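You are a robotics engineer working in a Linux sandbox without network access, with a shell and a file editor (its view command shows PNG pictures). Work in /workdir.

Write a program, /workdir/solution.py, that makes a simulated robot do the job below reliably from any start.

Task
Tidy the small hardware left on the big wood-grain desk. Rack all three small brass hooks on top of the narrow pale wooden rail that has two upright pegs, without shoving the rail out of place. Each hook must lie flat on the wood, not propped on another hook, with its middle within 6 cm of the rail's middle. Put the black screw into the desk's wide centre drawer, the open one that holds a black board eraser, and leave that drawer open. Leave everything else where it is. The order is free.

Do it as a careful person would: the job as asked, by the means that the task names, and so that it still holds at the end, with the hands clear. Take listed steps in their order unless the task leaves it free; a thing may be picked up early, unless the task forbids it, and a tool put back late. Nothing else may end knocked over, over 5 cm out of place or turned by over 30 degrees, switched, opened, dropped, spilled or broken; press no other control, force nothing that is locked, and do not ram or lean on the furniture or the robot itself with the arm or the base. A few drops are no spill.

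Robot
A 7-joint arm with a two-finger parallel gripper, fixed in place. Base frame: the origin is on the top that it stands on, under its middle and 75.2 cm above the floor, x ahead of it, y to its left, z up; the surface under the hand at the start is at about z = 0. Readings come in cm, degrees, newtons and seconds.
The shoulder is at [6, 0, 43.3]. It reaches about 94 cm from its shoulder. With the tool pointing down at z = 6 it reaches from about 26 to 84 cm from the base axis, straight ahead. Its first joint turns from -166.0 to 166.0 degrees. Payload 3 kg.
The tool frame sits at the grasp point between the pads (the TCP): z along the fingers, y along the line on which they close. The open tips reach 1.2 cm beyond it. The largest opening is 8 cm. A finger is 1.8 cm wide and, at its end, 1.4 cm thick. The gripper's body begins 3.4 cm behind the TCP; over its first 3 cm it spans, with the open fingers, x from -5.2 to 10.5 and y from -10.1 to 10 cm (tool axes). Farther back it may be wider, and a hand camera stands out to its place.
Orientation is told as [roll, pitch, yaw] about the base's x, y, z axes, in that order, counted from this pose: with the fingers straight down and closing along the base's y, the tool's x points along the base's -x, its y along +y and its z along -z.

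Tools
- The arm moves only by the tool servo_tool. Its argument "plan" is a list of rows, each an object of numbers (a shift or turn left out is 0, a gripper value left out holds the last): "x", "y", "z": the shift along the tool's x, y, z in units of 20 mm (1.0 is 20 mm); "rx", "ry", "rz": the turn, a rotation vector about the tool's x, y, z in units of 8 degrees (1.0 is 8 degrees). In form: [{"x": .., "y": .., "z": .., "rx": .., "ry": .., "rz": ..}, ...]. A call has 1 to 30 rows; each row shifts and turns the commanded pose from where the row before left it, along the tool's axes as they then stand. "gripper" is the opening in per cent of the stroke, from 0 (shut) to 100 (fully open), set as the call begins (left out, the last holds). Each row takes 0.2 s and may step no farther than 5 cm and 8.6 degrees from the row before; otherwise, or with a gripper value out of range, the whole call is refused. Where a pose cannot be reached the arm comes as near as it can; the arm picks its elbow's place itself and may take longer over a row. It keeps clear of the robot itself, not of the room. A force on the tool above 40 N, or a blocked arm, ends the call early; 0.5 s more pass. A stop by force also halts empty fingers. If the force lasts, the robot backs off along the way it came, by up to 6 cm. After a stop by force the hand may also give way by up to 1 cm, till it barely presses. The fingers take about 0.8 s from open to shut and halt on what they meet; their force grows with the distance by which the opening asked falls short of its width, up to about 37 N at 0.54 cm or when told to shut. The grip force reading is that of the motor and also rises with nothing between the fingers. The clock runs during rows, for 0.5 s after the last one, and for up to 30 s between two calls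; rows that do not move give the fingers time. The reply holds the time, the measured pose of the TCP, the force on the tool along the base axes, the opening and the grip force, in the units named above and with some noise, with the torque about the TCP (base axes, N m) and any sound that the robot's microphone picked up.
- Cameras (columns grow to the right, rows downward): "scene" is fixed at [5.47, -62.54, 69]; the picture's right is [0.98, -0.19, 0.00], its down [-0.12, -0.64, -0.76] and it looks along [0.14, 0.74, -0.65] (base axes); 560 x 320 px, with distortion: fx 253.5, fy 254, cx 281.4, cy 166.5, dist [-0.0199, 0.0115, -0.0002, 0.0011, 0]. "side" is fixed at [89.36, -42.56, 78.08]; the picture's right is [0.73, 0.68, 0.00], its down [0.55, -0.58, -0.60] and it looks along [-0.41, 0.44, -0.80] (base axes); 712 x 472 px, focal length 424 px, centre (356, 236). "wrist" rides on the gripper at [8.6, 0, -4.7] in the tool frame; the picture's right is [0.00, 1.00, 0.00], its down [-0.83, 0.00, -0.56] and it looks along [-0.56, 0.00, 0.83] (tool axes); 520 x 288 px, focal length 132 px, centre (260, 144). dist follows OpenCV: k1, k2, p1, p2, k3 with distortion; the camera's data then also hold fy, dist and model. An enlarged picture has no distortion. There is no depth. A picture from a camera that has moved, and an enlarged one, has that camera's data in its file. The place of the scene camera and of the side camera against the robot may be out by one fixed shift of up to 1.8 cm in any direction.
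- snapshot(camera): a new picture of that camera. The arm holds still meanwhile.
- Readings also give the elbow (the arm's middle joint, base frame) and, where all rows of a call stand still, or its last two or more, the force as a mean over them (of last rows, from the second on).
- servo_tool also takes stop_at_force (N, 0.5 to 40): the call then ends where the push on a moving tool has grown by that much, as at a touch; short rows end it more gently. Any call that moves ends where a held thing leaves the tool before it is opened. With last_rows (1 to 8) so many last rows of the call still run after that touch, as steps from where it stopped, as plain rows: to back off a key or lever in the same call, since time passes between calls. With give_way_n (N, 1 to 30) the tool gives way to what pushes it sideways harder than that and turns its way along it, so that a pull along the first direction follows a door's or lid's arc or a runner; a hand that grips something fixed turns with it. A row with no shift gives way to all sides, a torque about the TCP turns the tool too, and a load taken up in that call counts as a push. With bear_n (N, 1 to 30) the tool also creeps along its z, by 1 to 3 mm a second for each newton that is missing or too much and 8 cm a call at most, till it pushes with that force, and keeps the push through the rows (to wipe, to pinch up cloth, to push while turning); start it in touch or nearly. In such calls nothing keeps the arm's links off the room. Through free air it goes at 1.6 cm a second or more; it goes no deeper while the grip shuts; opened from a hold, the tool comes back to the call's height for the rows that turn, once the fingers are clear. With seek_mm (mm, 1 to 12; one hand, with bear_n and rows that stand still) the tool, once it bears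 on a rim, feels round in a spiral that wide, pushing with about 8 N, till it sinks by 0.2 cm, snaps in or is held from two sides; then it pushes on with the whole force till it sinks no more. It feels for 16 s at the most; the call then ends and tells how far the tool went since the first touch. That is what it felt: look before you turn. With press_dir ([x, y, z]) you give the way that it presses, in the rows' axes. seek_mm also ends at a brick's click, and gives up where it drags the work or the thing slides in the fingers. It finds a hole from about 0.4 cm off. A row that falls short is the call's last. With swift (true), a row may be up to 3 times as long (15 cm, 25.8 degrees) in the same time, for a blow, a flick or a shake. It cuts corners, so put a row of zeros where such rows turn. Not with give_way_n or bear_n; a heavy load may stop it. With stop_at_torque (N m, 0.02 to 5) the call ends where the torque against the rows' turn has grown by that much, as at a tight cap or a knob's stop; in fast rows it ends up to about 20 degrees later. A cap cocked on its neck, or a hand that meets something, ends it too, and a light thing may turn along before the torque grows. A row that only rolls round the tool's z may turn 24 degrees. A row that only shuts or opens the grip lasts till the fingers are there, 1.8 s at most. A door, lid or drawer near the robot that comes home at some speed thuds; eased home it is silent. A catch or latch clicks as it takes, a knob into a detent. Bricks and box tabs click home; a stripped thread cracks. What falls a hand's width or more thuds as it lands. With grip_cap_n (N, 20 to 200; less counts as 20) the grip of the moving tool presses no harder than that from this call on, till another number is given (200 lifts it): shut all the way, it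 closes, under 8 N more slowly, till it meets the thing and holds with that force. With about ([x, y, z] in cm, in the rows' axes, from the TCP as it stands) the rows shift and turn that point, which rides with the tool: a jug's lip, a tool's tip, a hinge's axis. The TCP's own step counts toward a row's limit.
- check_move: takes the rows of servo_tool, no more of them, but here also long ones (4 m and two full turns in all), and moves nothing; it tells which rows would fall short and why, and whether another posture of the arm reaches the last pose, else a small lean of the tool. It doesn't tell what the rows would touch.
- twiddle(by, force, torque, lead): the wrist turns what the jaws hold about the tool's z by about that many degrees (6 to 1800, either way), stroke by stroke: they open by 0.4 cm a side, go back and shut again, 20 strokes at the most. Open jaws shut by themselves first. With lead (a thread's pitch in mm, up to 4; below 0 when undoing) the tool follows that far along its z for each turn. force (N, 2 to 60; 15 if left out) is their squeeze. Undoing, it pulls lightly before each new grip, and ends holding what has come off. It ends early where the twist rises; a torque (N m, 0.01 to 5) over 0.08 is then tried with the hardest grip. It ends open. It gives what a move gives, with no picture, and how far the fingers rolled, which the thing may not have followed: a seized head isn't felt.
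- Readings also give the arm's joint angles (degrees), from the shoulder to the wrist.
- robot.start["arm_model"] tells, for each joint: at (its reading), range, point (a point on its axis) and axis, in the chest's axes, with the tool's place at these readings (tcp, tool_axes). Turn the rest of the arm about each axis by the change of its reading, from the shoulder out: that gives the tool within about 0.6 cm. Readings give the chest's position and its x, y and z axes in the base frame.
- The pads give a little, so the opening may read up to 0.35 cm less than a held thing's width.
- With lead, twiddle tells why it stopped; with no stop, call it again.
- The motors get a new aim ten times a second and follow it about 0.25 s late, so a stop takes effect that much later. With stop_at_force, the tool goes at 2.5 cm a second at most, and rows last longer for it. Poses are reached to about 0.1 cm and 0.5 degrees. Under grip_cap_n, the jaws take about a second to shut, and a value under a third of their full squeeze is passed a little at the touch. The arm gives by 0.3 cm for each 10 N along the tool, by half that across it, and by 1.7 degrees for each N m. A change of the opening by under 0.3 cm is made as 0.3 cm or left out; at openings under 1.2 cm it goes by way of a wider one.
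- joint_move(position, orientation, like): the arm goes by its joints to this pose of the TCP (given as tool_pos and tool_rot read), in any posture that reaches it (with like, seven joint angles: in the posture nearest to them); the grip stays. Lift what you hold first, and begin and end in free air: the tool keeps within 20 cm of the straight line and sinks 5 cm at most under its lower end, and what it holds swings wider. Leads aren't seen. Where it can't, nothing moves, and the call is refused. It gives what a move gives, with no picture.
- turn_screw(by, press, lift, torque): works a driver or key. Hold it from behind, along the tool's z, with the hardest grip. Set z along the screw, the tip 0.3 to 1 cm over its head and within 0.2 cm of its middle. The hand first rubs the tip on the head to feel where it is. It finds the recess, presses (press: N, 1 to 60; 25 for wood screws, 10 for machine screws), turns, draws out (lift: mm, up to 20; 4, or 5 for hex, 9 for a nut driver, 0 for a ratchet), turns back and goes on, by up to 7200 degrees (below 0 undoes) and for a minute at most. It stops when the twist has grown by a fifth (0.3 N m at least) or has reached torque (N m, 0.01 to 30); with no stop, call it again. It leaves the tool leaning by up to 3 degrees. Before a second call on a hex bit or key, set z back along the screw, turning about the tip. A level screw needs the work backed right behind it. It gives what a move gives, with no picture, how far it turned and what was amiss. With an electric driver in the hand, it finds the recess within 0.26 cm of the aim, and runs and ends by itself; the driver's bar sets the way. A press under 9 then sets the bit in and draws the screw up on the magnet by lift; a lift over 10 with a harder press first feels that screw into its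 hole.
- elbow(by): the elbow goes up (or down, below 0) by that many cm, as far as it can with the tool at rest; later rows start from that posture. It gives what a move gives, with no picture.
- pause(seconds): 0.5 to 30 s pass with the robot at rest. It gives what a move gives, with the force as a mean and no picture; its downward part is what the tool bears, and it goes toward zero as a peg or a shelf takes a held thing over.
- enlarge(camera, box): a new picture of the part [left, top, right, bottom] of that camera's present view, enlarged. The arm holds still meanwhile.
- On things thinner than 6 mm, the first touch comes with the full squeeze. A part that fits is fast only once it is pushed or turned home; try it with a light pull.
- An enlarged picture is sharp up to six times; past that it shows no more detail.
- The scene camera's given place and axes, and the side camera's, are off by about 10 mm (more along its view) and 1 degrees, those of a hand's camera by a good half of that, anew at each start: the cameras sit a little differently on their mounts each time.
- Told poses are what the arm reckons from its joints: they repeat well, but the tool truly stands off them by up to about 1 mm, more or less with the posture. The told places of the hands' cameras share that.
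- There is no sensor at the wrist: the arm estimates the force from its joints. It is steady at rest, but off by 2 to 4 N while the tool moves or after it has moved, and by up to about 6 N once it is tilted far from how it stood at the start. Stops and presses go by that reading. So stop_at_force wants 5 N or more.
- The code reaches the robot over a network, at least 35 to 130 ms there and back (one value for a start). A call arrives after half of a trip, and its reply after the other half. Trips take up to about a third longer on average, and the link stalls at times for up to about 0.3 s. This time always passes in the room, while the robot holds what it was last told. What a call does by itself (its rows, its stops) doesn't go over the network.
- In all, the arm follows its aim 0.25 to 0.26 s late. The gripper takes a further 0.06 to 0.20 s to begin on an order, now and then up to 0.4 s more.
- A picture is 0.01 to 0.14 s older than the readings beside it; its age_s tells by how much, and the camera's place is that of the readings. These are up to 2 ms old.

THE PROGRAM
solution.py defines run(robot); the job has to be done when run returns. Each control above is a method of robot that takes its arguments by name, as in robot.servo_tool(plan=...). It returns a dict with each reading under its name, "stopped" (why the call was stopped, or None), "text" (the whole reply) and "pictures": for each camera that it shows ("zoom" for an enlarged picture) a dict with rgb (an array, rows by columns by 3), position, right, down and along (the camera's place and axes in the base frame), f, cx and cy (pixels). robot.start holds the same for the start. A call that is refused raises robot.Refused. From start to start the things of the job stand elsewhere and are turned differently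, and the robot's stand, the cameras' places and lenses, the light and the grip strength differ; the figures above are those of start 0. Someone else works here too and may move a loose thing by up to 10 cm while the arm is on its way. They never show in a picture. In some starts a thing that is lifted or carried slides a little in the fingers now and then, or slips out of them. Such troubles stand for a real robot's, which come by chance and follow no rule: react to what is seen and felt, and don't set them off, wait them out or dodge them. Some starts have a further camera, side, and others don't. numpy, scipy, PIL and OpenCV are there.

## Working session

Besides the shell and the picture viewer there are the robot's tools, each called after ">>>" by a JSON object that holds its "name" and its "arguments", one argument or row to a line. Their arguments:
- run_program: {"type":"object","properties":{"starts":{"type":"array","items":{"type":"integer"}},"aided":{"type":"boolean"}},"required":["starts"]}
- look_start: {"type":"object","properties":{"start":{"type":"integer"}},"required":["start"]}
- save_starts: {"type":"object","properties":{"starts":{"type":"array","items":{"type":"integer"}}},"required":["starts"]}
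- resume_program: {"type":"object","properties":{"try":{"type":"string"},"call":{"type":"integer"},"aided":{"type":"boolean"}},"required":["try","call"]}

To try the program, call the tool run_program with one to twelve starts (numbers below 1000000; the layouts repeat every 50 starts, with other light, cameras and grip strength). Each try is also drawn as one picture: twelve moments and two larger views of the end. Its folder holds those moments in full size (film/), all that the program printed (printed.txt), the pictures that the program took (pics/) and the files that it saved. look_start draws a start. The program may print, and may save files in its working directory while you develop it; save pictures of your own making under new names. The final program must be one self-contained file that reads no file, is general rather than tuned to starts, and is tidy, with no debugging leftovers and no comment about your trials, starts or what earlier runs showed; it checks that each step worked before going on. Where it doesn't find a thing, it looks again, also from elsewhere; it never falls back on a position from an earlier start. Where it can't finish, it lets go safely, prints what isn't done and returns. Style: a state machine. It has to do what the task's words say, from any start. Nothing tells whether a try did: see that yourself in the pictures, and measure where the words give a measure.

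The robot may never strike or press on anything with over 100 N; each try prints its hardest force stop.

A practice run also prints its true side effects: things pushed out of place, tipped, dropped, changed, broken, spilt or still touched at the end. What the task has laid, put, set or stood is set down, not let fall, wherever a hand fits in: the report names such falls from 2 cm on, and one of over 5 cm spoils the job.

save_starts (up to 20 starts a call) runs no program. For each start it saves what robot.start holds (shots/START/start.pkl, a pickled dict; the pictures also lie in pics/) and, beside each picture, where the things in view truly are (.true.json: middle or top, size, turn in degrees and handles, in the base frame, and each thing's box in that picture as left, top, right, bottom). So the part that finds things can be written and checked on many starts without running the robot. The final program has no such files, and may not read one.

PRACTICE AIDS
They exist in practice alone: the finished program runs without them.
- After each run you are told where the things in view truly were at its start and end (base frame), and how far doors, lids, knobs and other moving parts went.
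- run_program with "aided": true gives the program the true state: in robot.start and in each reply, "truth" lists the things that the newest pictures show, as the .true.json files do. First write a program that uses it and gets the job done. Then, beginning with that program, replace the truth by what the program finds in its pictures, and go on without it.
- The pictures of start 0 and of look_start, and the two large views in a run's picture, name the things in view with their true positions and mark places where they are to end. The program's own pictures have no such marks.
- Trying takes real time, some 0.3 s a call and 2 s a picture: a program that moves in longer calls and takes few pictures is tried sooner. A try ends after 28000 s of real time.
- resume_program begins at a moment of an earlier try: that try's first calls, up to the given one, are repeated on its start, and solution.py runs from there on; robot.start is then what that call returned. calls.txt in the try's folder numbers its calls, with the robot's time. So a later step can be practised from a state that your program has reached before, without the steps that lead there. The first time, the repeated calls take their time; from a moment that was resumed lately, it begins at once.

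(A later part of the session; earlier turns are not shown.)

```bash
cd /workdir; cat > summ.py <<'E'
import json,pickle,glob,os,sys
for s in sorted(int(os.path.basename(p)) for p in glob.glob('shots/*')):
    d=pickle.load(open(f'shots/{s}/start.pkl','rb'))
    t=json.load(open(f'shots/{s}/pics/000_wrist.true.json'))['things']
    print(s,d['tool_pos'],d['tool_rot'],list(d['pictures']),d['pictures']['wrist']['f'],d['pictures']['wrist']['rgb'].shape, d['chest position'])
    for x in t:
        if 'dowel' in x['name'] and 'rail dowel' in x['name']: continue
        print('    ',x['name'],x.get('centre',x.get('top')),x.get('size'),x.get('yaw'),x.get('now',''),x.get('tilt',''))
E
python3 summ.py
```

```text
0 [51.13, 14.75, 21.22] [0.0, 0.0, 0.1] ['scene', 'wrist', 'side'] 132.2 (288, 520, 3) [0.01, -0.01, 43.32]
     cup hook [41.3, 1.8, 0.2] [4.1, 2.3, 0.6] 161.0  0
     dowel rail [55.7, 10.2, 1.5] [26.0, 5.0, 3.0] 103.0  0
     cup hook [43.5, 9.3, 0.2] [4.1, 2.3, 0.6] 141.0  0
     cup hook [50.5, 41.6, 0.2] [4.1, 2.3, 0.6] 11.0  0
     cabinet screw [35.1, 12.6, 0.5] [5.0, 1.1, 0.9] -72.0  0
     center drawer [65.0, 0.0, -8.7] [56.0, 26.0] 90.0  
     AAA battery [38.0, -8.9, 0.5] [4.4, 1.1, 1.0] 90.0  0
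     center drawer [62.7, 0.0, -8.2] None None 24.0 
     board eraser [67.0, -14.0, -7.2] [12.2, 5.2, 3.0] 98.0  0
1 [13.43, 48.08, 21.32] [0.0, 0.0, 0.0] ['scene', 'wrist', 'side'] 132.2 (288, 520, 3) [-0.0, -0.01, 43.3]
     cup hook [50.3, 12.6, 0.2] [4.1, 2.3, 0.6] -23.0  0
     dowel rail [32.0, 27.6, 1.5] [26.0, 5.0, 3.0] 101.0  0
     cup hook [44.0, 42.1, 0.2] [4.1, 2.3, 0.6] -95.0  0
     cup hook [38.2, 60.3, 0.2] [4.1, 2.3, 0.6] -175.0  0
     cabinet screw [27.0, 62.8, 0.5] [5.0, 1.1, 0.9] -89.0  0
     center drawer [60.0, 35.0, -8.7] [56.0, 26.0] 90.0  
2 [54.0, 1.51, 21.57] [0.0, 0.0, 0.0] ['scene', 'wrist', 'side'] 132.2 (288, 520, 3) [0.01, -0.01, 43.29]
     cup hook [40.3, 1.5, 0.2] [4.1, 2.3, 0.6] 3.0  0
     dowel rail [24.0, 40.1, 1.5] [26.0, 5.0, 3.0] 93.0  0
     cup hook [41.4, 27.6, 0.2] [4.1, 2.3, 0.6] -41.0  0
     cup hook [52.6, 18.6, 0.2] [4.1, 2.3, 0.6] 72.0  0
     cabinet screw [58.3, 57.3, 0.5] [5.0, 1.1, 0.9] -99.0  0
     center drawer [53.0, 3.5, -8.7] [56.0, 26.0] 45.0  
     center drawer [51.4, 5.2, -8.2] None None 24.0 
     board eraser [44.5, -7.8, -7.2] [12.2, 5.2, 3.0] 53.0  0
     AAA battery [26.4, 15.1, 0.5] [4.4, 1.1, 1.0] 45.0  0
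3 [8.8, 39.44, 30.23] [-0.1, 0.0, 0.1] ['scene', 'wrist', 'side'] 132.2 (288, 520, 3) [-0.0, 0.0, 43.29]
     cup hook [63.4, 54.0, 0.2] [4.1, 2.3, 0.6] -96.0  0
     dowel rail [55.4, 30.6, 1.5] [26.0, 5.0, 3.0] 101.0  0
     cup hook [54.9, 52.0, 0.2] [4.1, 2.3, 0.6] 69.0  0
     cup hook [32.7, 44.1, 0.2] [4.1, 2.3, 0.6] -112.0  0
     cabinet screw [51.3, 15.6, 0.5] [5.0, 1.1, 0.9] -159.0  0
     center drawer [21.2, 49.5, -8.7] [56.0, 26.0] -135.0  
     center drawer [22.8, 47.8, -8.2] None None 24.0 
4 [18.49, 49.33, 24.9] [0.0, 0.0, 0.0] ['scene', 'wrist', 'side'] 132.2 (288, 520, 3) [-0.0, 0.01, 43.3]
     cup hook [76.0, 46.0, 0.2] [4.1, 2.3, 0.6] 40.0  0
     dowel rail [60.0, 37.9, 1.5] [26.0, 5.0, 3.0] -101.0  0
     cup hook [52.0, 50.2, 0.2] [4.1, 2.3, 0.6] -79.0  0
     cup hook [41.8, 39.1, 0.2] [4.1, 2.3, 0.6] -84.0  0
     cabinet screw [16.3, 29.6, 0.5] [5.0, 1.1, 0.9] 102.0  0
     center drawer [24.7, 53.0, -8.7] [56.0, 26.0] -135.0  
     center drawer [26.4, 51.4, -8.2] None None 24.0 
     board eraser [33.2, 64.3, -7.2] [12.2, 5.2, 3.0] -127.0  0
5 [15.28, 44.43, 21.32] [0.0, 0.0, 0.0] ['scene', 'wrist', 'side'] 132.2 (288, 520, 3) [-0.03, -0.0, 43.3]
     cup hook [53.7, 14.2, 0.2] [4.1, 2.3, 0.6] 126.0  0
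     dowel rail [39.1, 28.8, 1.5] [26.0, 5.0, 3.0] 48.0  0
     cup hook [44.5, 46.2, 0.2] [4.1, 2.3, 0.6] 71.0  0
     cup hook [53.3, 61.1, 0.2] [4.1, 2.3, 0.6] 3.0  0
     cabinet screw [31.3, 56.0, 0.5] [5.0, 1.1, 0.9] -14.0  0
     center drawer [65.0, 30.0, -8.7] [56.0, 26.0] 90.0  
6 [52.53, 11.66, 26.5] [0.0, 0.0, 0.0] ['scene', 'wrist', 'side'] 132.2 (288, 520, 3) [0.03, -0.0, 43.3]
     cup hook [35.1, 20.4, 0.2] [4.1, 2.3, 0.6] 48.0  0
     dowel rail [54.5, 14.2, 1.5] [26.0, 5.0, 3.0] 13.0  0
     cup hook [50.0, 4.1, 0.2] [4.1, 2.3, 0.6] 8.0  0
     cup hook [82.9, -10.6, 0.2] [4.1, 2.3, 0.6] 70.0  0
     cabinet screw [73.1, 18.4, 0.5] [5.0, 1.1, 0.9] -67.0  0
     center drawer [35.0, -20.0, -8.7] [56.0, 26.0] 0.0  
     AAA battery [31.2, 7.0, 0.5] [4.4, 1.1, 1.0] 0.0  0
7 [39.47, -28.21, 24.76] [0.0, 0.0, -0.1] ['scene', 'wrist', 'side'] 132.2 (288, 520, 3) [0.0, -0.01, 43.29]
     cup hook [83.5, -10.0, 0.2] [4.1, 2.3, 0.6] -2.0  0
     dowel rail [54.5, -29.7, 1.5] [26.0, 5.0, 3.0] -172.0  0
     cup hook [28.8, -22.2, 0.2] [4.1, 2.3, 0.6] 92.0  0
     cabinet screw [36.0, 7.7, 0.5] [5.0, 1.1, 0.9] -47.0  0
     center drawer [55.0, 25.0, -8.7] [56.0, 26.0] 180.0  
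8 [53.31, 2.3, 25.19] [0.0, 0.0, 0.0] ['scene', 'wrist', 'side'] 132.2 (288, 520, 3) [-0.01, -0.0, 43.29]
     cup hook [59.3, 66.7, 0.2] [4.1, 2.3, 0.6] -158.0  0
     dowel rail [60.3, 32.0, 1.5] [26.0, 5.0, 3.0] 123.0  0
     cup hook [50.5, 46.7, 0.2] [4.1, 2.3, 0.6] -52.0  0
     cup hook [32.6, 46.7, 0.2] [4.1, 2.3, 0.6] 30.0  0
     cabinet screw [46.1, 16.0, 0.5] [5.0, 1.1, 0.9] -132.0  0
     center drawer [21.2, 49.5, -8.7] [56.0, 26.0] -135.0  
9 [51.24, 22.01, 23.82] [0.0, 0.0, 0.0] ['scene', 'wrist', 'side'] 132.2 (288, 520, 3) [0.0, 0.02, 43.29]
     cup hook [54.4, 58.8, 0.2] [4.1, 2.3, 0.6] -1.0  0
     dowel rail [72.1, 6.7, 1.5] [26.0, 5.0, 3.0] 99.0  0
     cup hook [52.0, 26.6, 0.2] [4.1, 2.3, 0.6] 170.0  0
     cup hook [43.3, 16.6, 0.2] [4.1, 2.3, 0.6] 154.0  0
     cabinet screw [51.6, 10.5, 0.5] [5.0, 1.1, 0.9] 119.0  0
     center drawer [28.3, 56.6, -8.7] [56.0, 26.0] -135.0  
     AAA battery [72.2, 43.8, 0.5] [4.4, 1.1, 1.0] -135.0  0
10 [26.34, 45.57, 30.22] [0.0, 0.1, -0.1] ['scene', 'wrist', 'side'] 132.2 (288, 520, 3) [0.0, 0.01, 43.29]
     cup hook [28.9, 10.9, 0.2] [4.1, 2.3, 0.6] -180.0  0
     dowel rail [21.7, 27.9, 1.5] [26.0, 5.0, 3.0] 64.0  0
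     cup hook [33.3, 34.5, 0.2] [4.1, 2.3, 0.6] -36.0  0
     cup hook [37.7, 58.9, 0.2] [4.1, 2.3, 0.6] 62.0  0
     cabinet screw [43.2, 68.6, 0.5] [5.0, 1.1, 0.9] 65.0  0
     center drawer [60.0, 15.0, -8.7] [56.0, 26.0] 90.0  
11 [11.79, 38.22, 22.41] [0.0, 0.0, 0.0] ['scene', 'wrist', 'side'] 132.2 (288, 520, 3) [0.01, 0.01, 43.29]
     cup hook [65.5, 38.5, 0.2] [4.1, 2.3, 0.6] 126.0  0
     dowel rail [73.1, 11.5, 1.5] [26.0, 5.0, 3.0] 103.0  0
     cup hook [48.3, 15.9, 0.2] [4.1, 2.3, 0.6] 108.0  0
     cup hook [29.4, 28.7, 0.2] [4.1, 2.3, 0.6] -86.0  0
     cabinet screw [33.8, 22.9, 0.5] [5.0, 1.1, 0.9] 171.0  0
     center drawer [24.7, 53.0, -8.7] [56.0, 26.0] -135.0  
     center drawer [26.4, 51.4, -8.2] None None 24.0 
     board eraser [33.2, 64.4, -7.2] [12.2, 5.2, 3.0] -127.0  0
12 [36.31, 32.8, 25.14] [0.0, 0.0, -0.1] ['scene', 'wrist', 'side'] 132.2 (288, 520, 3) [0.0, -0.02, 43.29]
     cup hook [45.8, 13.1, 0.2] [4.1, 2.3, 0.6] -27.0  0
     dowel rail [24.7, 34.8, 1.5] [26.0, 5.0, 3.0] 94.0  0
     cup hook [39.3, 28.9, 0.2] [4.1, 2.3, 0.6] -48.0  0
     cup hook [17.4, 52.5, 0.2] [4.1, 2.3, 0.6] 97.0  0
     cabinet screw [24.5, 58.6, 0.5] [5.0, 1.1, 0.9] -40.0  0
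     center drawer [60.0, 55.0, -8.7] [56.0, 26.0] 90.0  
     AAA battery [33.0, 13.8, 0.5] [4.4, 1.1, 1.0] 90.0  0
     board eraser [62.0, 41.0, -7.2] [12.2, 5.2, 3.0] 98.0  0
13 [6.85, 40.38, 27.49] [0.0, 0.0, 0.0] ['scene', 'wrist', 'side'] 132.2 (288, 520, 3) [-0.02, 0.02, 43.28]
     cup hook [53.8, 21.4, 0.2] [4.1, 2.3, 0.6] 105.0  0
     dowel rail [34.6, 36.0, 1.5] [26.0, 5.0, 3.0] 179.0  0
     cup hook [52.1, 29.1, 0.2] [4.1, 2.3, 0.6] 144.0  0
     cup hook [19.9, 53.4, 0.2] [4.1, 2.3, 0.6] -92.0  0
     cabinet screw [31.7, 69.9, 0.5] [5.0, 1.1, 0.9] -116.0  0
     center drawer [65.0, 30.0, -8.7] [56.0, 26.0] 90.0  
14 [24.05, -33.8, 28.25] [0.0, 0.0, 0.1] ['scene', 'wrist', 'side'] 132.2 (288, 520, 3) [0.01, -0.01, 43.3]
     cup hook [46.0, -44.8, 0.2] [4.1, 2.3, 0.6] -169.0  0
     dowel rail [29.2, -45.6, 1.5] [26.0, 5.0, 3.0] -74.0  0
     cup hook [36.4, -36.4, 0.2] [4.1, 2.3, 0.6] -45.0  0
     cup hook [25.3, -22.4, 0.2] [4.1, 2.3, 0.6] -104.0  0
     cabinet screw [3.0, -30.3, 0.5] [5.0, 1.1, 0.9] 104.0  0
     center drawer [53.0, -24.7, -8.7] [56.0, 26.0] 135.0  
     AAA battery [47.0, -56.9, 0.5] [4.4, 1.1, 1.0] 135.0  0
15 [55.92, 2.7, 23.88] [0.0, 0.0, -0.1] ['scene', 'wrist', 'side'] 132.2 (288, 520, 3) [-0.01, 0.0, 43.3]
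     cup hook [72.7, 30.0, 0.2] [4.1, 2.3, 0.6] 104.0  0
     dowel rail [38.2, 4.8, 1.5] [26.0, 5.0, 3.0] 174.0  0
     cup hook [43.9, 12.7, 0.2] [4.1, 2.3, 0.6] 43.0  0
     cup hook [21.8, 43.5, 0.2] [4.1, 2.3, 0.6] -35.0  0
     cabinet screw [8.0, 43.9, 0.5] [5.0, 1.1, 0.9] 72.0  0
     center drawer [40.0, 65.0, -8.7] [56.0, 26.0] 180.0  
     AAA battery [62.0, 24.4, 0.5] [4.4, 1.1, 1.0] 180.0  0
16 [37.72, 30.5, 27.09] [0.0, 0.0, 0.0] ['scene', 'wrist', 'side'] 132.2 (288, 520, 3) [-0.0, -0.01, 43.3]
     cup hook [48.2, 63.7, 0.2] [4.1, 2.3, 0.6] 178.0  0
     dowel rail [63.2, 18.1, 1.5] [26.0, 5.0, 3.0] 120.0  0
     cup hook [48.1, 44.9, 0.2] [4.1, 2.3, 0.6] -103.0  0
     cup hook [35.7, 44.7, 0.2] [4.1, 2.3, 0.6] -31.0  0
     cabinet screw [27.5, 43.6, 0.5] [5.0, 1.1, 0.9] 16.0  0
     center drawer [24.7, 53.0, -8.7] [56.0, 26.0] -135.0  
     center drawer [26.4, 51.4, -8.2] None None 24.0 
17 [50.93, 23.25, 25.38] [0.0, 0.0, -0.1] ['scene', 'wrist', 'side'] 132.2 (288, 520, 3) [0.02, -0.03, 43.29]
     cup hook [78.4, -0.1, 0.2] [4.1, 2.3, 0.6] 98.0  0
     dowel rail [58.4, -5.2, 1.5] [26.0, 5.0, 3.0] -103.0  0
     cup hook [42.8, -8.5, 0.2] [4.1, 2.3, 0.6] -3.0  0
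     cup hook [26.5, 12.7, 0.2] [4.1, 2.3, 0.6] -44.0  0
     cabinet screw [25.7, 5.8, 0.5] [5.0, 1.1, 0.9] 28.0  0
     center drawer [55.0, 20.0, -8.7] [56.0, 26.0] 180.0  
     center drawer [55.0, 17.6, -8.2] None None 24.0 
     board eraser [69.0, 22.0, -7.2] [12.2, 5.2, 3.0] -172.0  0
     AAA battery [77.0, 5.8, 0.5] [4.4, 1.1, 1.0] 180.0  0
18 [55.69, 5.36, 25.15] [0.0, 0.0, -0.1] ['scene', 'wrist', 'side'] 132.2 (288, 520, 3) [-0.01, -0.0, 43.28]
     cup hook [64.0, 4.6, 0.2] [4.1, 2.3, 0.6] 30.0  0
     dowel rail [43.2, 10.8, 1.5] [26.0, 5.0, 3.0] 9.0  0
     cup hook [46.0, -2.5, 0.2] [4.1, 2.3, 0.6] -171.0  0
     cup hook [39.8, -16.5, 0.2] [4.1, 2.3, 0.6] -1.0  0
     cabinet screw [29.2, -6.8, 0.5] [5.0, 1.1, 0.9] 11.0  0
     center drawer [55.0, 20.0, -8.7] [56.0, 26.0] 180.0  
     AAA battery [64.9, -7.0, 0.5] [4.4, 1.1, 1.0] 180.0  0
     center drawer [55.0, 17.6, -8.2] None None 24.0 
     board eraser [69.0, 22.0, -7.2] [12.2, 5.2, 3.0] -172.0  0
19 [52.19, -20.39, 21.71] [0.0, -0.1, 0.0] ['scene', 'wrist', 'side'] 132.2 (288, 520, 3) [0.0, 0.0, 43.3]
     cup hook [88.6, 11.9, 0.2] [4.1, 2.3, 0.6] 20.0  0
     dowel rail [65.9, -14.7, 1.5] [26.0, 5.0, 3.0] 115.0  0
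     cup hook [58.3, 3.2, 0.2] [4.1, 2.3, 0.6] 115.0  0
     cup hook [39.1, -5.0, 0.2] [4.1, 2.3, 0.6] 117.0  0
     cabinet screw [48.8, -9.4, 0.5] [5.0, 1.1, 0.9] -97.0  0
     center drawer [55.0, 25.0, -8.7] [56.0, 26.0] -180.0  
20 [18.08, 39.99, 25.67] [0.0, 0.0, 0.0] ['scene', 'wrist', 'side'] 132.2 (288, 520, 3) [-0.02, -0.0, 43.29]
     cup hook [59.0, 28.0, 0.2] [4.1, 2.3, 0.6] -173.0  0
     dowel rail [47.3, 33.9, 1.5] [26.0, 5.0, 3.0] -145.0  0
     cup hook [39.3, 40.4, 0.2] [4.1, 2.3, 0.6] 74.0  0
     cup hook [24.2, 40.7, 0.2] [4.1, 2.3, 0.6] 65.0  0
     cabinet screw [29.6, 20.7, 0.5] [5.0, 1.1, 0.9] 160.0  0
     center drawer [21.2, 49.5, -8.7] [56.0, 26.0] -135.0  
     center drawer [22.8, 47.8, -8.2] None None 24.0 
     board eraser [29.7, 60.8, -7.2] [12.2, 5.2, 3.0] -127.0  0
21 [55.83, -4.28, 25.39] [-0.1, -0.1, 0.0] ['scene', 'wrist', 'side'] 132.2 (288, 520, 3) [-0.0, 0.01, 43.3]
     cup hook [66.3, 49.2, 0.2] [4.1, 2.3, 0.6] 146.0  0
     dowel rail [68.0, 22.9, 1.5] [26.0, 5.0, 3.0] 137.0  0
     cup hook [68.4, 13.5, 0.2] [4.1, 2.3, 0.6] 146.0  0
     cup hook [44.2, -2.5, 0.2] [4.1, 2.3, 0.6] 55.0  0
     cabinet screw [62.9, 4.4, 0.5] [5.0, 1.1, 0.9] 10.0  0
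     center drawer [24.7, 53.0, -8.7] [56.0, 26.0] -135.0  
22 [53.06, -17.96, 24.15] [-0.1, 0.1, 0.2] ['scene', 'wrist', 'side'] 132.2 (288, 520, 3) [-0.0, -0.03, 43.3]
     cup hook [51.6, 5.0, 0.2] [4.1, 2.3, 0.6] 70.0  0
     dowel rail [40.3, -6.9, 1.5] [26.0, 5.0, 3.0] -100.0  0
     cup hook [48.5, 0.0, 0.2] [4.1, 2.3, 0.6] 0.0  0
     cup hook [24.4, -11.1, 0.2] [4.1, 2.3, 0.6] -19.0  0
     cabinet screw [26.4, -19.2, 0.5] [5.0, 1.1, 0.9] -164.0  0
     center drawer [60.0, 20.0, -8.7] [56.0, 26.0] -180.0  
     AAA battery [70.4, -7.0, 0.5] [4.4, 1.1, 1.0] -180.0  0
23 [31.88, 36.53, 25.22] [0.0, 0.0, 0.1] ['scene', 'wrist', 'side'] 132.2 (288, 520, 3) [-0.0, 0.0, 43.29]
     cup hook [37.6, 33.6, 0.2] [4.1, 2.3, 0.6] 115.0  0
     dowel rail [6.4, 38.9, 1.5] [26.0, 5.0, 3.0] 180.0  0
     cup hook [32.9, 43.7, 0.2] [4.1, 2.3, 0.6] -92.0  0
     cup hook [32.8, 60.8, 0.2] [4.1, 2.3, 0.6] -83.0  0
     cabinet screw [21.3, 81.3, 0.5] [5.0, 1.1, 0.9] 166.0  0
     center drawer [45.0, 40.0, -8.7] [56.0, 26.0] 90.0  
     AAA battery [26.2, 18.0, 0.5] [4.4, 1.1, 1.0] 90.0  0
     center drawer [42.7, 40.0, -8.2] None None 24.0 
     board eraser [47.0, 26.0, -7.2] [12.2, 5.2, 3.0] 98.0  0
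24 [35.11, -34.15, 21.06] [0.0, 0.0, -0.1] ['scene', 'wrist', 'side'] 132.2 (288, 520, 3) [-0.02, -0.01, 43.31]
     cup hook [62.8, 13.8, 0.2] [4.1, 2.3, 0.6] -141.0  0
     dowel rail [53.8, -17.1, 1.5] [26.0, 5.0, 3.0] 68.0  0
     cup hook [48.6, 0.5, 0.2] [4.1, 2.3, 0.6] -165.0  0
     cup hook [31.8, -11.6, 0.2] [4.1, 2.3, 0.6] -64.0  0
     cabinet screw [22.7, -15.8, 0.5] [5.0, 1.1, 0.9] 99.0  0
     center drawer [60.0, 25.0, -8.7] [56.0, 26.0] 180.0  
25 [39.67, 38.99, 30.57] [0.0, 0.0, 0.0] ['scene', 'wrist', 'side'] 132.2 (288, 520, 3) [-0.0, -0.01, 43.29]
     cup hook [85.2, -1.0, 0.2] [4.1, 2.3, 0.6] 42.0  0
     dowel rail [65.4, -18.1, 1.5] [26.0, 5.0, 3.0] -112.0  0
     cup hook [69.8, -0.8, 0.2] [4.1, 2.3, 0.6] -129.0  0
     cup hook [44.1, 0.1, 0.2] [4.1, 2.3, 0.6] -38.0  0
     cabinet screw [45.8, 10.0, 0.5] [5.0, 1.1, 0.9] -115.0  0
     center drawer [50.0, 20.0, -8.7] [56.0, 26.0] -180.0  
26 [17.66, 48.66, 26.09] [0.0, 0.1, 0.0] ['scene', 'wrist', 'side'] 132.2 (288, 520, 3) [0.01, 0.0, 43.31]
     cup hook [56.4, 52.7, 0.2] [4.1, 2.3, 0.6] 150.0  0
     dowel rail [57.7, 25.5, 1.5] [26.0, 5.0, 3.0] 42.0  0
     cup hook [50.1, 41.4, 0.2] [4.1, 2.3, 0.6] 83.0  0
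     cup hook [38.4, 13.9, 0.2] [4.1, 2.3, 0.6] -106.0  0
     cabinet screw [44.2, 34.2, 0.5] [5.0, 1.1, 0.9] 43.0  0
     center drawer [24.7, 53.0, -8.7] [56.0, 26.0] -135.0  
     center drawer [26.4, 51.4, -8.2] None None 24.0 
     board eraser [33.2, 64.4, -7.2] [12.2, 5.2, 3.0] -127.0  0
27 [28.48, 40.31, 21.63] [0.0, 0.0, 0.0] ['scene', 'wrist', 'side'] 132.2 (288, 520, 3) [-0.0, -0.0, 43.31]
     cup hook [44.0, 47.3, 0.2] [4.1, 2.3, 0.6] 42.0  0
     dowel rail [74.7, 23.3, 1.5] [26.0, 5.0, 3.0] -32.0  0
     cup hook [47.7, 28.7, 0.2] [4.1, 2.3, 0.6] -130.0  0
     cup hook [37.6, 13.1, 0.2] [4.1, 2.3, 0.6] -54.0  0
     cabinet screw [24.6, -10.3, 0.5] [5.0, 1.1, 0.9] -175.0  0
     center drawer [21.2, 49.5, -8.7] [56.0, 26.0] -135.0  
     center drawer [22.9, 47.8, -8.2] None None 24.0 
     board eraser [29.7, 60.8, -7.2] [12.2, 5.2, 3.0] -127.0  0
     AAA battery [65.2, 36.6, 0.5] [4.4, 1.1, 1.0] -135.0  0
28 [52.91, -7.39, 22.2] [0.0, -0.1, -0.1] ['scene', 'wrist', 'side'] 132.2 (288, 520, 3) [-0.01, -0.01, 43.29]
     cup hook [75.4, -4.2, 0.2] [4.1, 2.3, 0.6] 118.0  0
     dowel rail [56.6, -0.1, 1.5] [26.0, 5.0, 3.0] 2.0  0
     cup hook [56.1, 11.3, 0.2] [4.1, 2.3, 0.6] 149.0  0
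     cup hook [28.9, 23.3, 0.2] [4.1, 2.3, 0.6] -168.0  0
     cabinet screw [43.1, -8.7, 0.5] [5.0, 1.1, 0.9] -69.0  0
     center drawer [70.0, 35.0, -8.7] [56.0, 26.0] 180.0  
     AAA battery [79.5, 8.0, 0.5] [4.4, 1.1, 1.0] 180.0  0
29 [44.58, 17.56, 26.52] [0.0, 0.0, 0.0] ['scene', 'wrist', 'side'] 132.2 (288, 520, 3) [0.0, -0.01, 43.29]
     cup hook [44.7, 62.7, 0.2] [4.1, 2.3, 0.6] -64.0  0
     dowel rail [42.6, 34.2, 1.5] [26.0, 5.0, 3.0] -86.0  0
     cup hook [27.1, 43.4, 0.2] [4.1, 2.3, 0.6] -158.0  0
     cup hook [17.0, 34.4, 0.2] [4.1, 2.3, 0.6] 55.0  0
     cabinet screw [24.5, 11.6, 0.5] [5.0, 1.1, 0.9] -143.0  0
     center drawer [24.7, 53.0, -8.7] [56.0, 26.0] -135.0  
30 [55.85, 3.46, 24.08] [0.0, 0.0, -0.1] ['scene', 'wrist', 'side'] 132.2 (288, 520, 3) [0.02, -0.0, 43.29]
     cup hook [90.9, -11.6, 0.2] [4.1, 2.3, 0.6] 166.0  0
     dowel rail [67.2, -11.6, 1.5] [26.0, 5.0, 3.0] -41.0  0
     cup hook [63.8, 4.4, 0.2] [4.1, 2.3, 0.6] -58.0  0
     cup hook [49.9, 0.7, 0.2] [4.1, 2.3, 0.6] -78.0  0
     cabinet screw [48.7, -18.2, 0.5] [5.0, 1.1, 0.9] 41.0  0
     center drawer [50.0, 25.0, -8.7] [56.0, 26.0] 180.0  
     center drawer [50.0, 22.7, -8.2] None None 24.0 
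     board eraser [64.0, 27.0, -7.2] [12.2, 5.2, 3.0] -172.0  0
     AAA battery [88.8, -2.0, 0.5] [4.4, 1.1, 1.0] 180.0  0
31 [26.73, 39.39, 28.51] [0.0, 0.0, 0.1] ['scene', 'wrist', 'side'] 132.2 (288, 520, 3) [-0.02, 0.01, 43.3]
     cup hook [80.5, 31.5, 0.2] [4.1, 2.3, 0.6] 175.0  0
     dowel rail [52.4, 6.4, 1.5] [26.0, 5.0, 3.0] 56.0  0
     cup hook [47.0, 28.1, 0.2] [4.1, 2.3, 0.6] 125.0  0
     cup hook [29.1, 20.2, 0.2] [4.1, 2.3, 0.6] 68.0  0
     cabinet screw [13.7, 40.6, 0.5] [5.0, 1.1, 0.9] 101.0  0
     center drawer [35.0, 50.0, -8.7] [56.0, 26.0] -180.0  
     center drawer [35.0, 47.7, -8.2] None None 24.0 
     board eraser [49.0, 52.0, -7.2] [12.2, 5.2, 3.0] -172.0  0
32 [51.32, 3.45, 25.87] [0.0, 0.0, 0.1] ['scene', 'wrist', 'side'] 132.2 (288, 520, 3) [0.01, 0.0, 43.3]
     cup hook [52.7, 65.8, 0.2] [4.1, 2.3, 0.6] -110.0  0
     dowel rail [79.0, 29.6, 1.5] [26.0, 5.0, 3.0] -171.0  0
     cup hook [51.2, 49.9, 0.2] [4.1, 2.3, 0.6] -17.0  0
     cup hook [32.0, 36.8, 0.2] [4.1, 2.3, 0.6] 173.0  0
     cabinet screw [54.5, 44.3, 0.5] [5.0, 1.1, 0.9] 52.0  0
     center drawer [24.7, 53.0, -8.7] [56.0, 26.0] -135.0  
33 [40.43, 26.81, 24.97] [0.0, 0.0, 0.0] ['scene', 'wrist', 'side'] 132.2 (288, 520, 3) [0.01, -0.0, 43.3]
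     cup hook [37.6, -4.5, 0.2] [4.1, 2.3, 0.6] 161.0  0
     dowel rail [33.6, 41.8, 1.5] [26.0, 5.0, 3.0] -105.0  0
     cup hook [44.4, 35.1, 0.2] [4.1, 2.3, 0.6] 52.0  0
     cup hook [65.5, 45.5, 0.2] [4.1, 2.3, 0.6] 70.0  0
     cabinet screw [86.0, 27.4, 0.5] [5.0, 1.1, 0.9] -8.0  0
     center drawer [81.3, -10.6, -8.7] [56.0, 26.0] 45.0  
     AAA battery [33.3, 6.3, 0.5] [4.4, 1.1, 1.0] 45.0  0
34 [12.55, 42.78, 26.21] [0.0, 0.0, 0.0] ['scene', 'wrist', 'side'] 132.2 (288, 520, 3) [-0.0, 0.01, 43.3]
     cup hook [67.2, 40.4, 0.2] [4.1, 2.3, 0.6] 64.0  0
     dowel rail [57.3, 25.7, 1.5] [26.0, 5.0, 3.0] -173.0  0
     cup hook [59.9, 14.0, 0.2] [4.1, 2.3, 0.6] 54.0  0
     cup hook [25.1, 37.3, 0.2] [4.1, 2.3, 0.6] -164.0  0
     cabinet screw [35.3, 48.0, 0.5] [5.0, 1.1, 0.9] 61.0  0
     center drawer [60.0, 55.0, -8.7] [56.0, 26.0] -180.0  
     right top drawer [6.5, 36.2, -10.3] None None 9.8 
35 [45.87, 15.84, 28.83] [0.0, 0.0, 0.0] ['scene', 'wrist', 'side'] 132.2 (288, 520, 3) [0.0, 0.01, 43.3]
     cup hook [64.7, 47.6, 0.2] [4.1, 2.3, 0.6] 13.0  0
     dowel rail [50.0, 35.7, 1.5] [26.0, 5.0, 3.0] -12.0  0
     cup hook [39.4, 49.5, 0.2] [4.1, 2.3, 0.6] 2.0  0
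     cup hook [28.1, 22.6, 0.2] [4.1, 2.3, 0.6] 31.0  0
     cabinet screw [40.4, 12.7, 0.5] [5.0, 1.1, 0.9] -46.0  0
     center drawer [28.3, 56.6, -8.7] [56.0, 26.0] -135.0  
36 [29.61, 38.4, 28.82] [0.0, 0.0, 0.0] ['scene', 'wrist', 'side'] 132.2 (288, 520, 3) [0.0, -0.0, 43.31]
     cup hook [46.0, 12.9, 0.2] [4.1, 2.3, 0.6] -55.0  0
     dowel rail [15.2, 46.1, 1.5] [26.0, 5.0, 3.0] -8.0  0
     cup hook [25.5, 30.1, 0.2] [4.1, 2.3, 0.6] 38.0  0
     cup hook [41.2, 67.9, 0.2] [4.1, 2.3, 0.6] -179.0  0
     cabinet screw [51.9, 50.9, 0.5] [5.0, 1.1, 0.9] 52.0  0
     center drawer [65.0, 20.0, -8.7] [56.0, 26.0] 90.0  
     AAA battery [38.0, 14.2, 0.5] [4.4, 1.1, 1.0] 90.0  0
37 [55.96, 37.06, 20.65] [-0.1, 0.1, 0.0] ['scene', 'wrist', 'side'] 132.2 (288, 520, 3) [0.0, -0.02, 43.32]
     cup hook [63.0, 59.7, 0.2] [4.1, 2.3, 0.6] -20.0  0
     dowel rail [44.1, 40.7, 1.5] [26.0, 5.0, 3.0] -135.0  0
     cup hook [37.8, 54.2, 0.2] [4.1, 2.3, 0.6] -45.0  0
     cup hook [28.0, 27.6, 0.2] [4.1, 2.3, 0.6] 24.0  0
     cabinet screw [35.3, 48.6, 0.5] [5.0, 1.1, 0.9] -83.0  0
     center drawer [28.3, 56.6, -8.7] [56.0, 26.0] -135.0  
     AAA battery [55.4, 60.5, 0.5] [4.4, 1.1, 1.0] -135.0  0
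     center drawer [29.9, 54.9, -8.2] None None 24.0 
38 [55.38, 4.54, 26.28] [0.0, -0.1, 0.1] ['scene', 'wrist', 'side'] 132.2 (288, 520, 3) [0.0, 0.0, 43.29]
     cup hook [32.0, -20.0, 0.2] [4.1, 2.3, 0.6] 163.0  0
     dowel rail [27.8, 0.7, 1.5] [26.0, 5.0, 3.0] 159.0  0
     cup hook [44.6, 0.7, 0.2] [4.1, 2.3, 0.6] -115.0  0
     cup hook [47.3, 27.8, 0.2] [4.1, 2.3, 0.6] -110.0  0
     cabinet screw [44.2, 36.3, 0.5] [5.0, 1.1, 0.9] -19.0  0
     center drawer [65.0, -20.0, -8.7] [56.0, 26.0] 90.0  
     AAA battery [38.0, -23.3, 0.5] [4.4, 1.1, 1.0] 90.0  0
     center drawer [62.7, -20.0, -8.2] None None 24.0 
39 [54.09, 13.66, 21.55] [0.0, -0.1, 0.1] ['scene', 'wrist', 'side'] 132.2 (288, 520, 3) [0.01, 0.02, 43.31]
     cup hook [45.0, 55.7, 0.2] [4.1, 2.3, 0.6] -132.0  0
     dowel rail [38.3, 31.4, 1.5] [26.0, 5.0, 3.0] -66.0  0
     cup hook [23.2, 40.3, 0.2] [4.1, 2.3, 0.6] 136.0  0
     cup hook [10.6, 32.6, 0.2] [4.1, 2.3, 0.6] -61.0  0
     cabinet screw [17.5, 26.7, 0.5] [5.0, 1.1, 0.9] -104.0  0
     center drawer [17.7, 53.0, -8.7] [56.0, 26.0] -135.0  
```

```bash
cd /workdir; mkdir -p view; cat > mont.py <<'E'
import pickle,sys,numpy as np,cv2
def mont(cam,starts,cols,name,scale=1):
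    ims=[]
    for s in starts:
        d=pickle.load(open(f'shots/{s}/start.pkl','rb'))
        im=d['pictures'][cam]['rgb'][:,:,::-1].copy()
        if scale!=1: im=cv2.resize(im,None,fx=scale,fy=scale,interpolation=cv2.INTER_AREA)
        cv2.putText(im,str(s),(5,20),0,0.7,(0,0,255),2)
        ims.append(im)
    while len(ims)%cols: ims.append(np.zeros_like(ims[0]))
    cv2.imwrite(name,np.vstack([np.hstack(ims[i:i+cols]) for i in range(0,len(ims),cols)]))
mont('scene',range(0,12),3,'view/scene_a.png')
mont('scene',range(12,24),3,'view/scene_b.png')
mont('side',range(0,9),3,'view/side_a.png',0.85)
mont('side',range(9,18),3,'view/side_b.png',0.85)
mont('wrist',range(0,12),3,'view/wrist_a.png')
E
python3 mont.py
```

```text
(no output)
```

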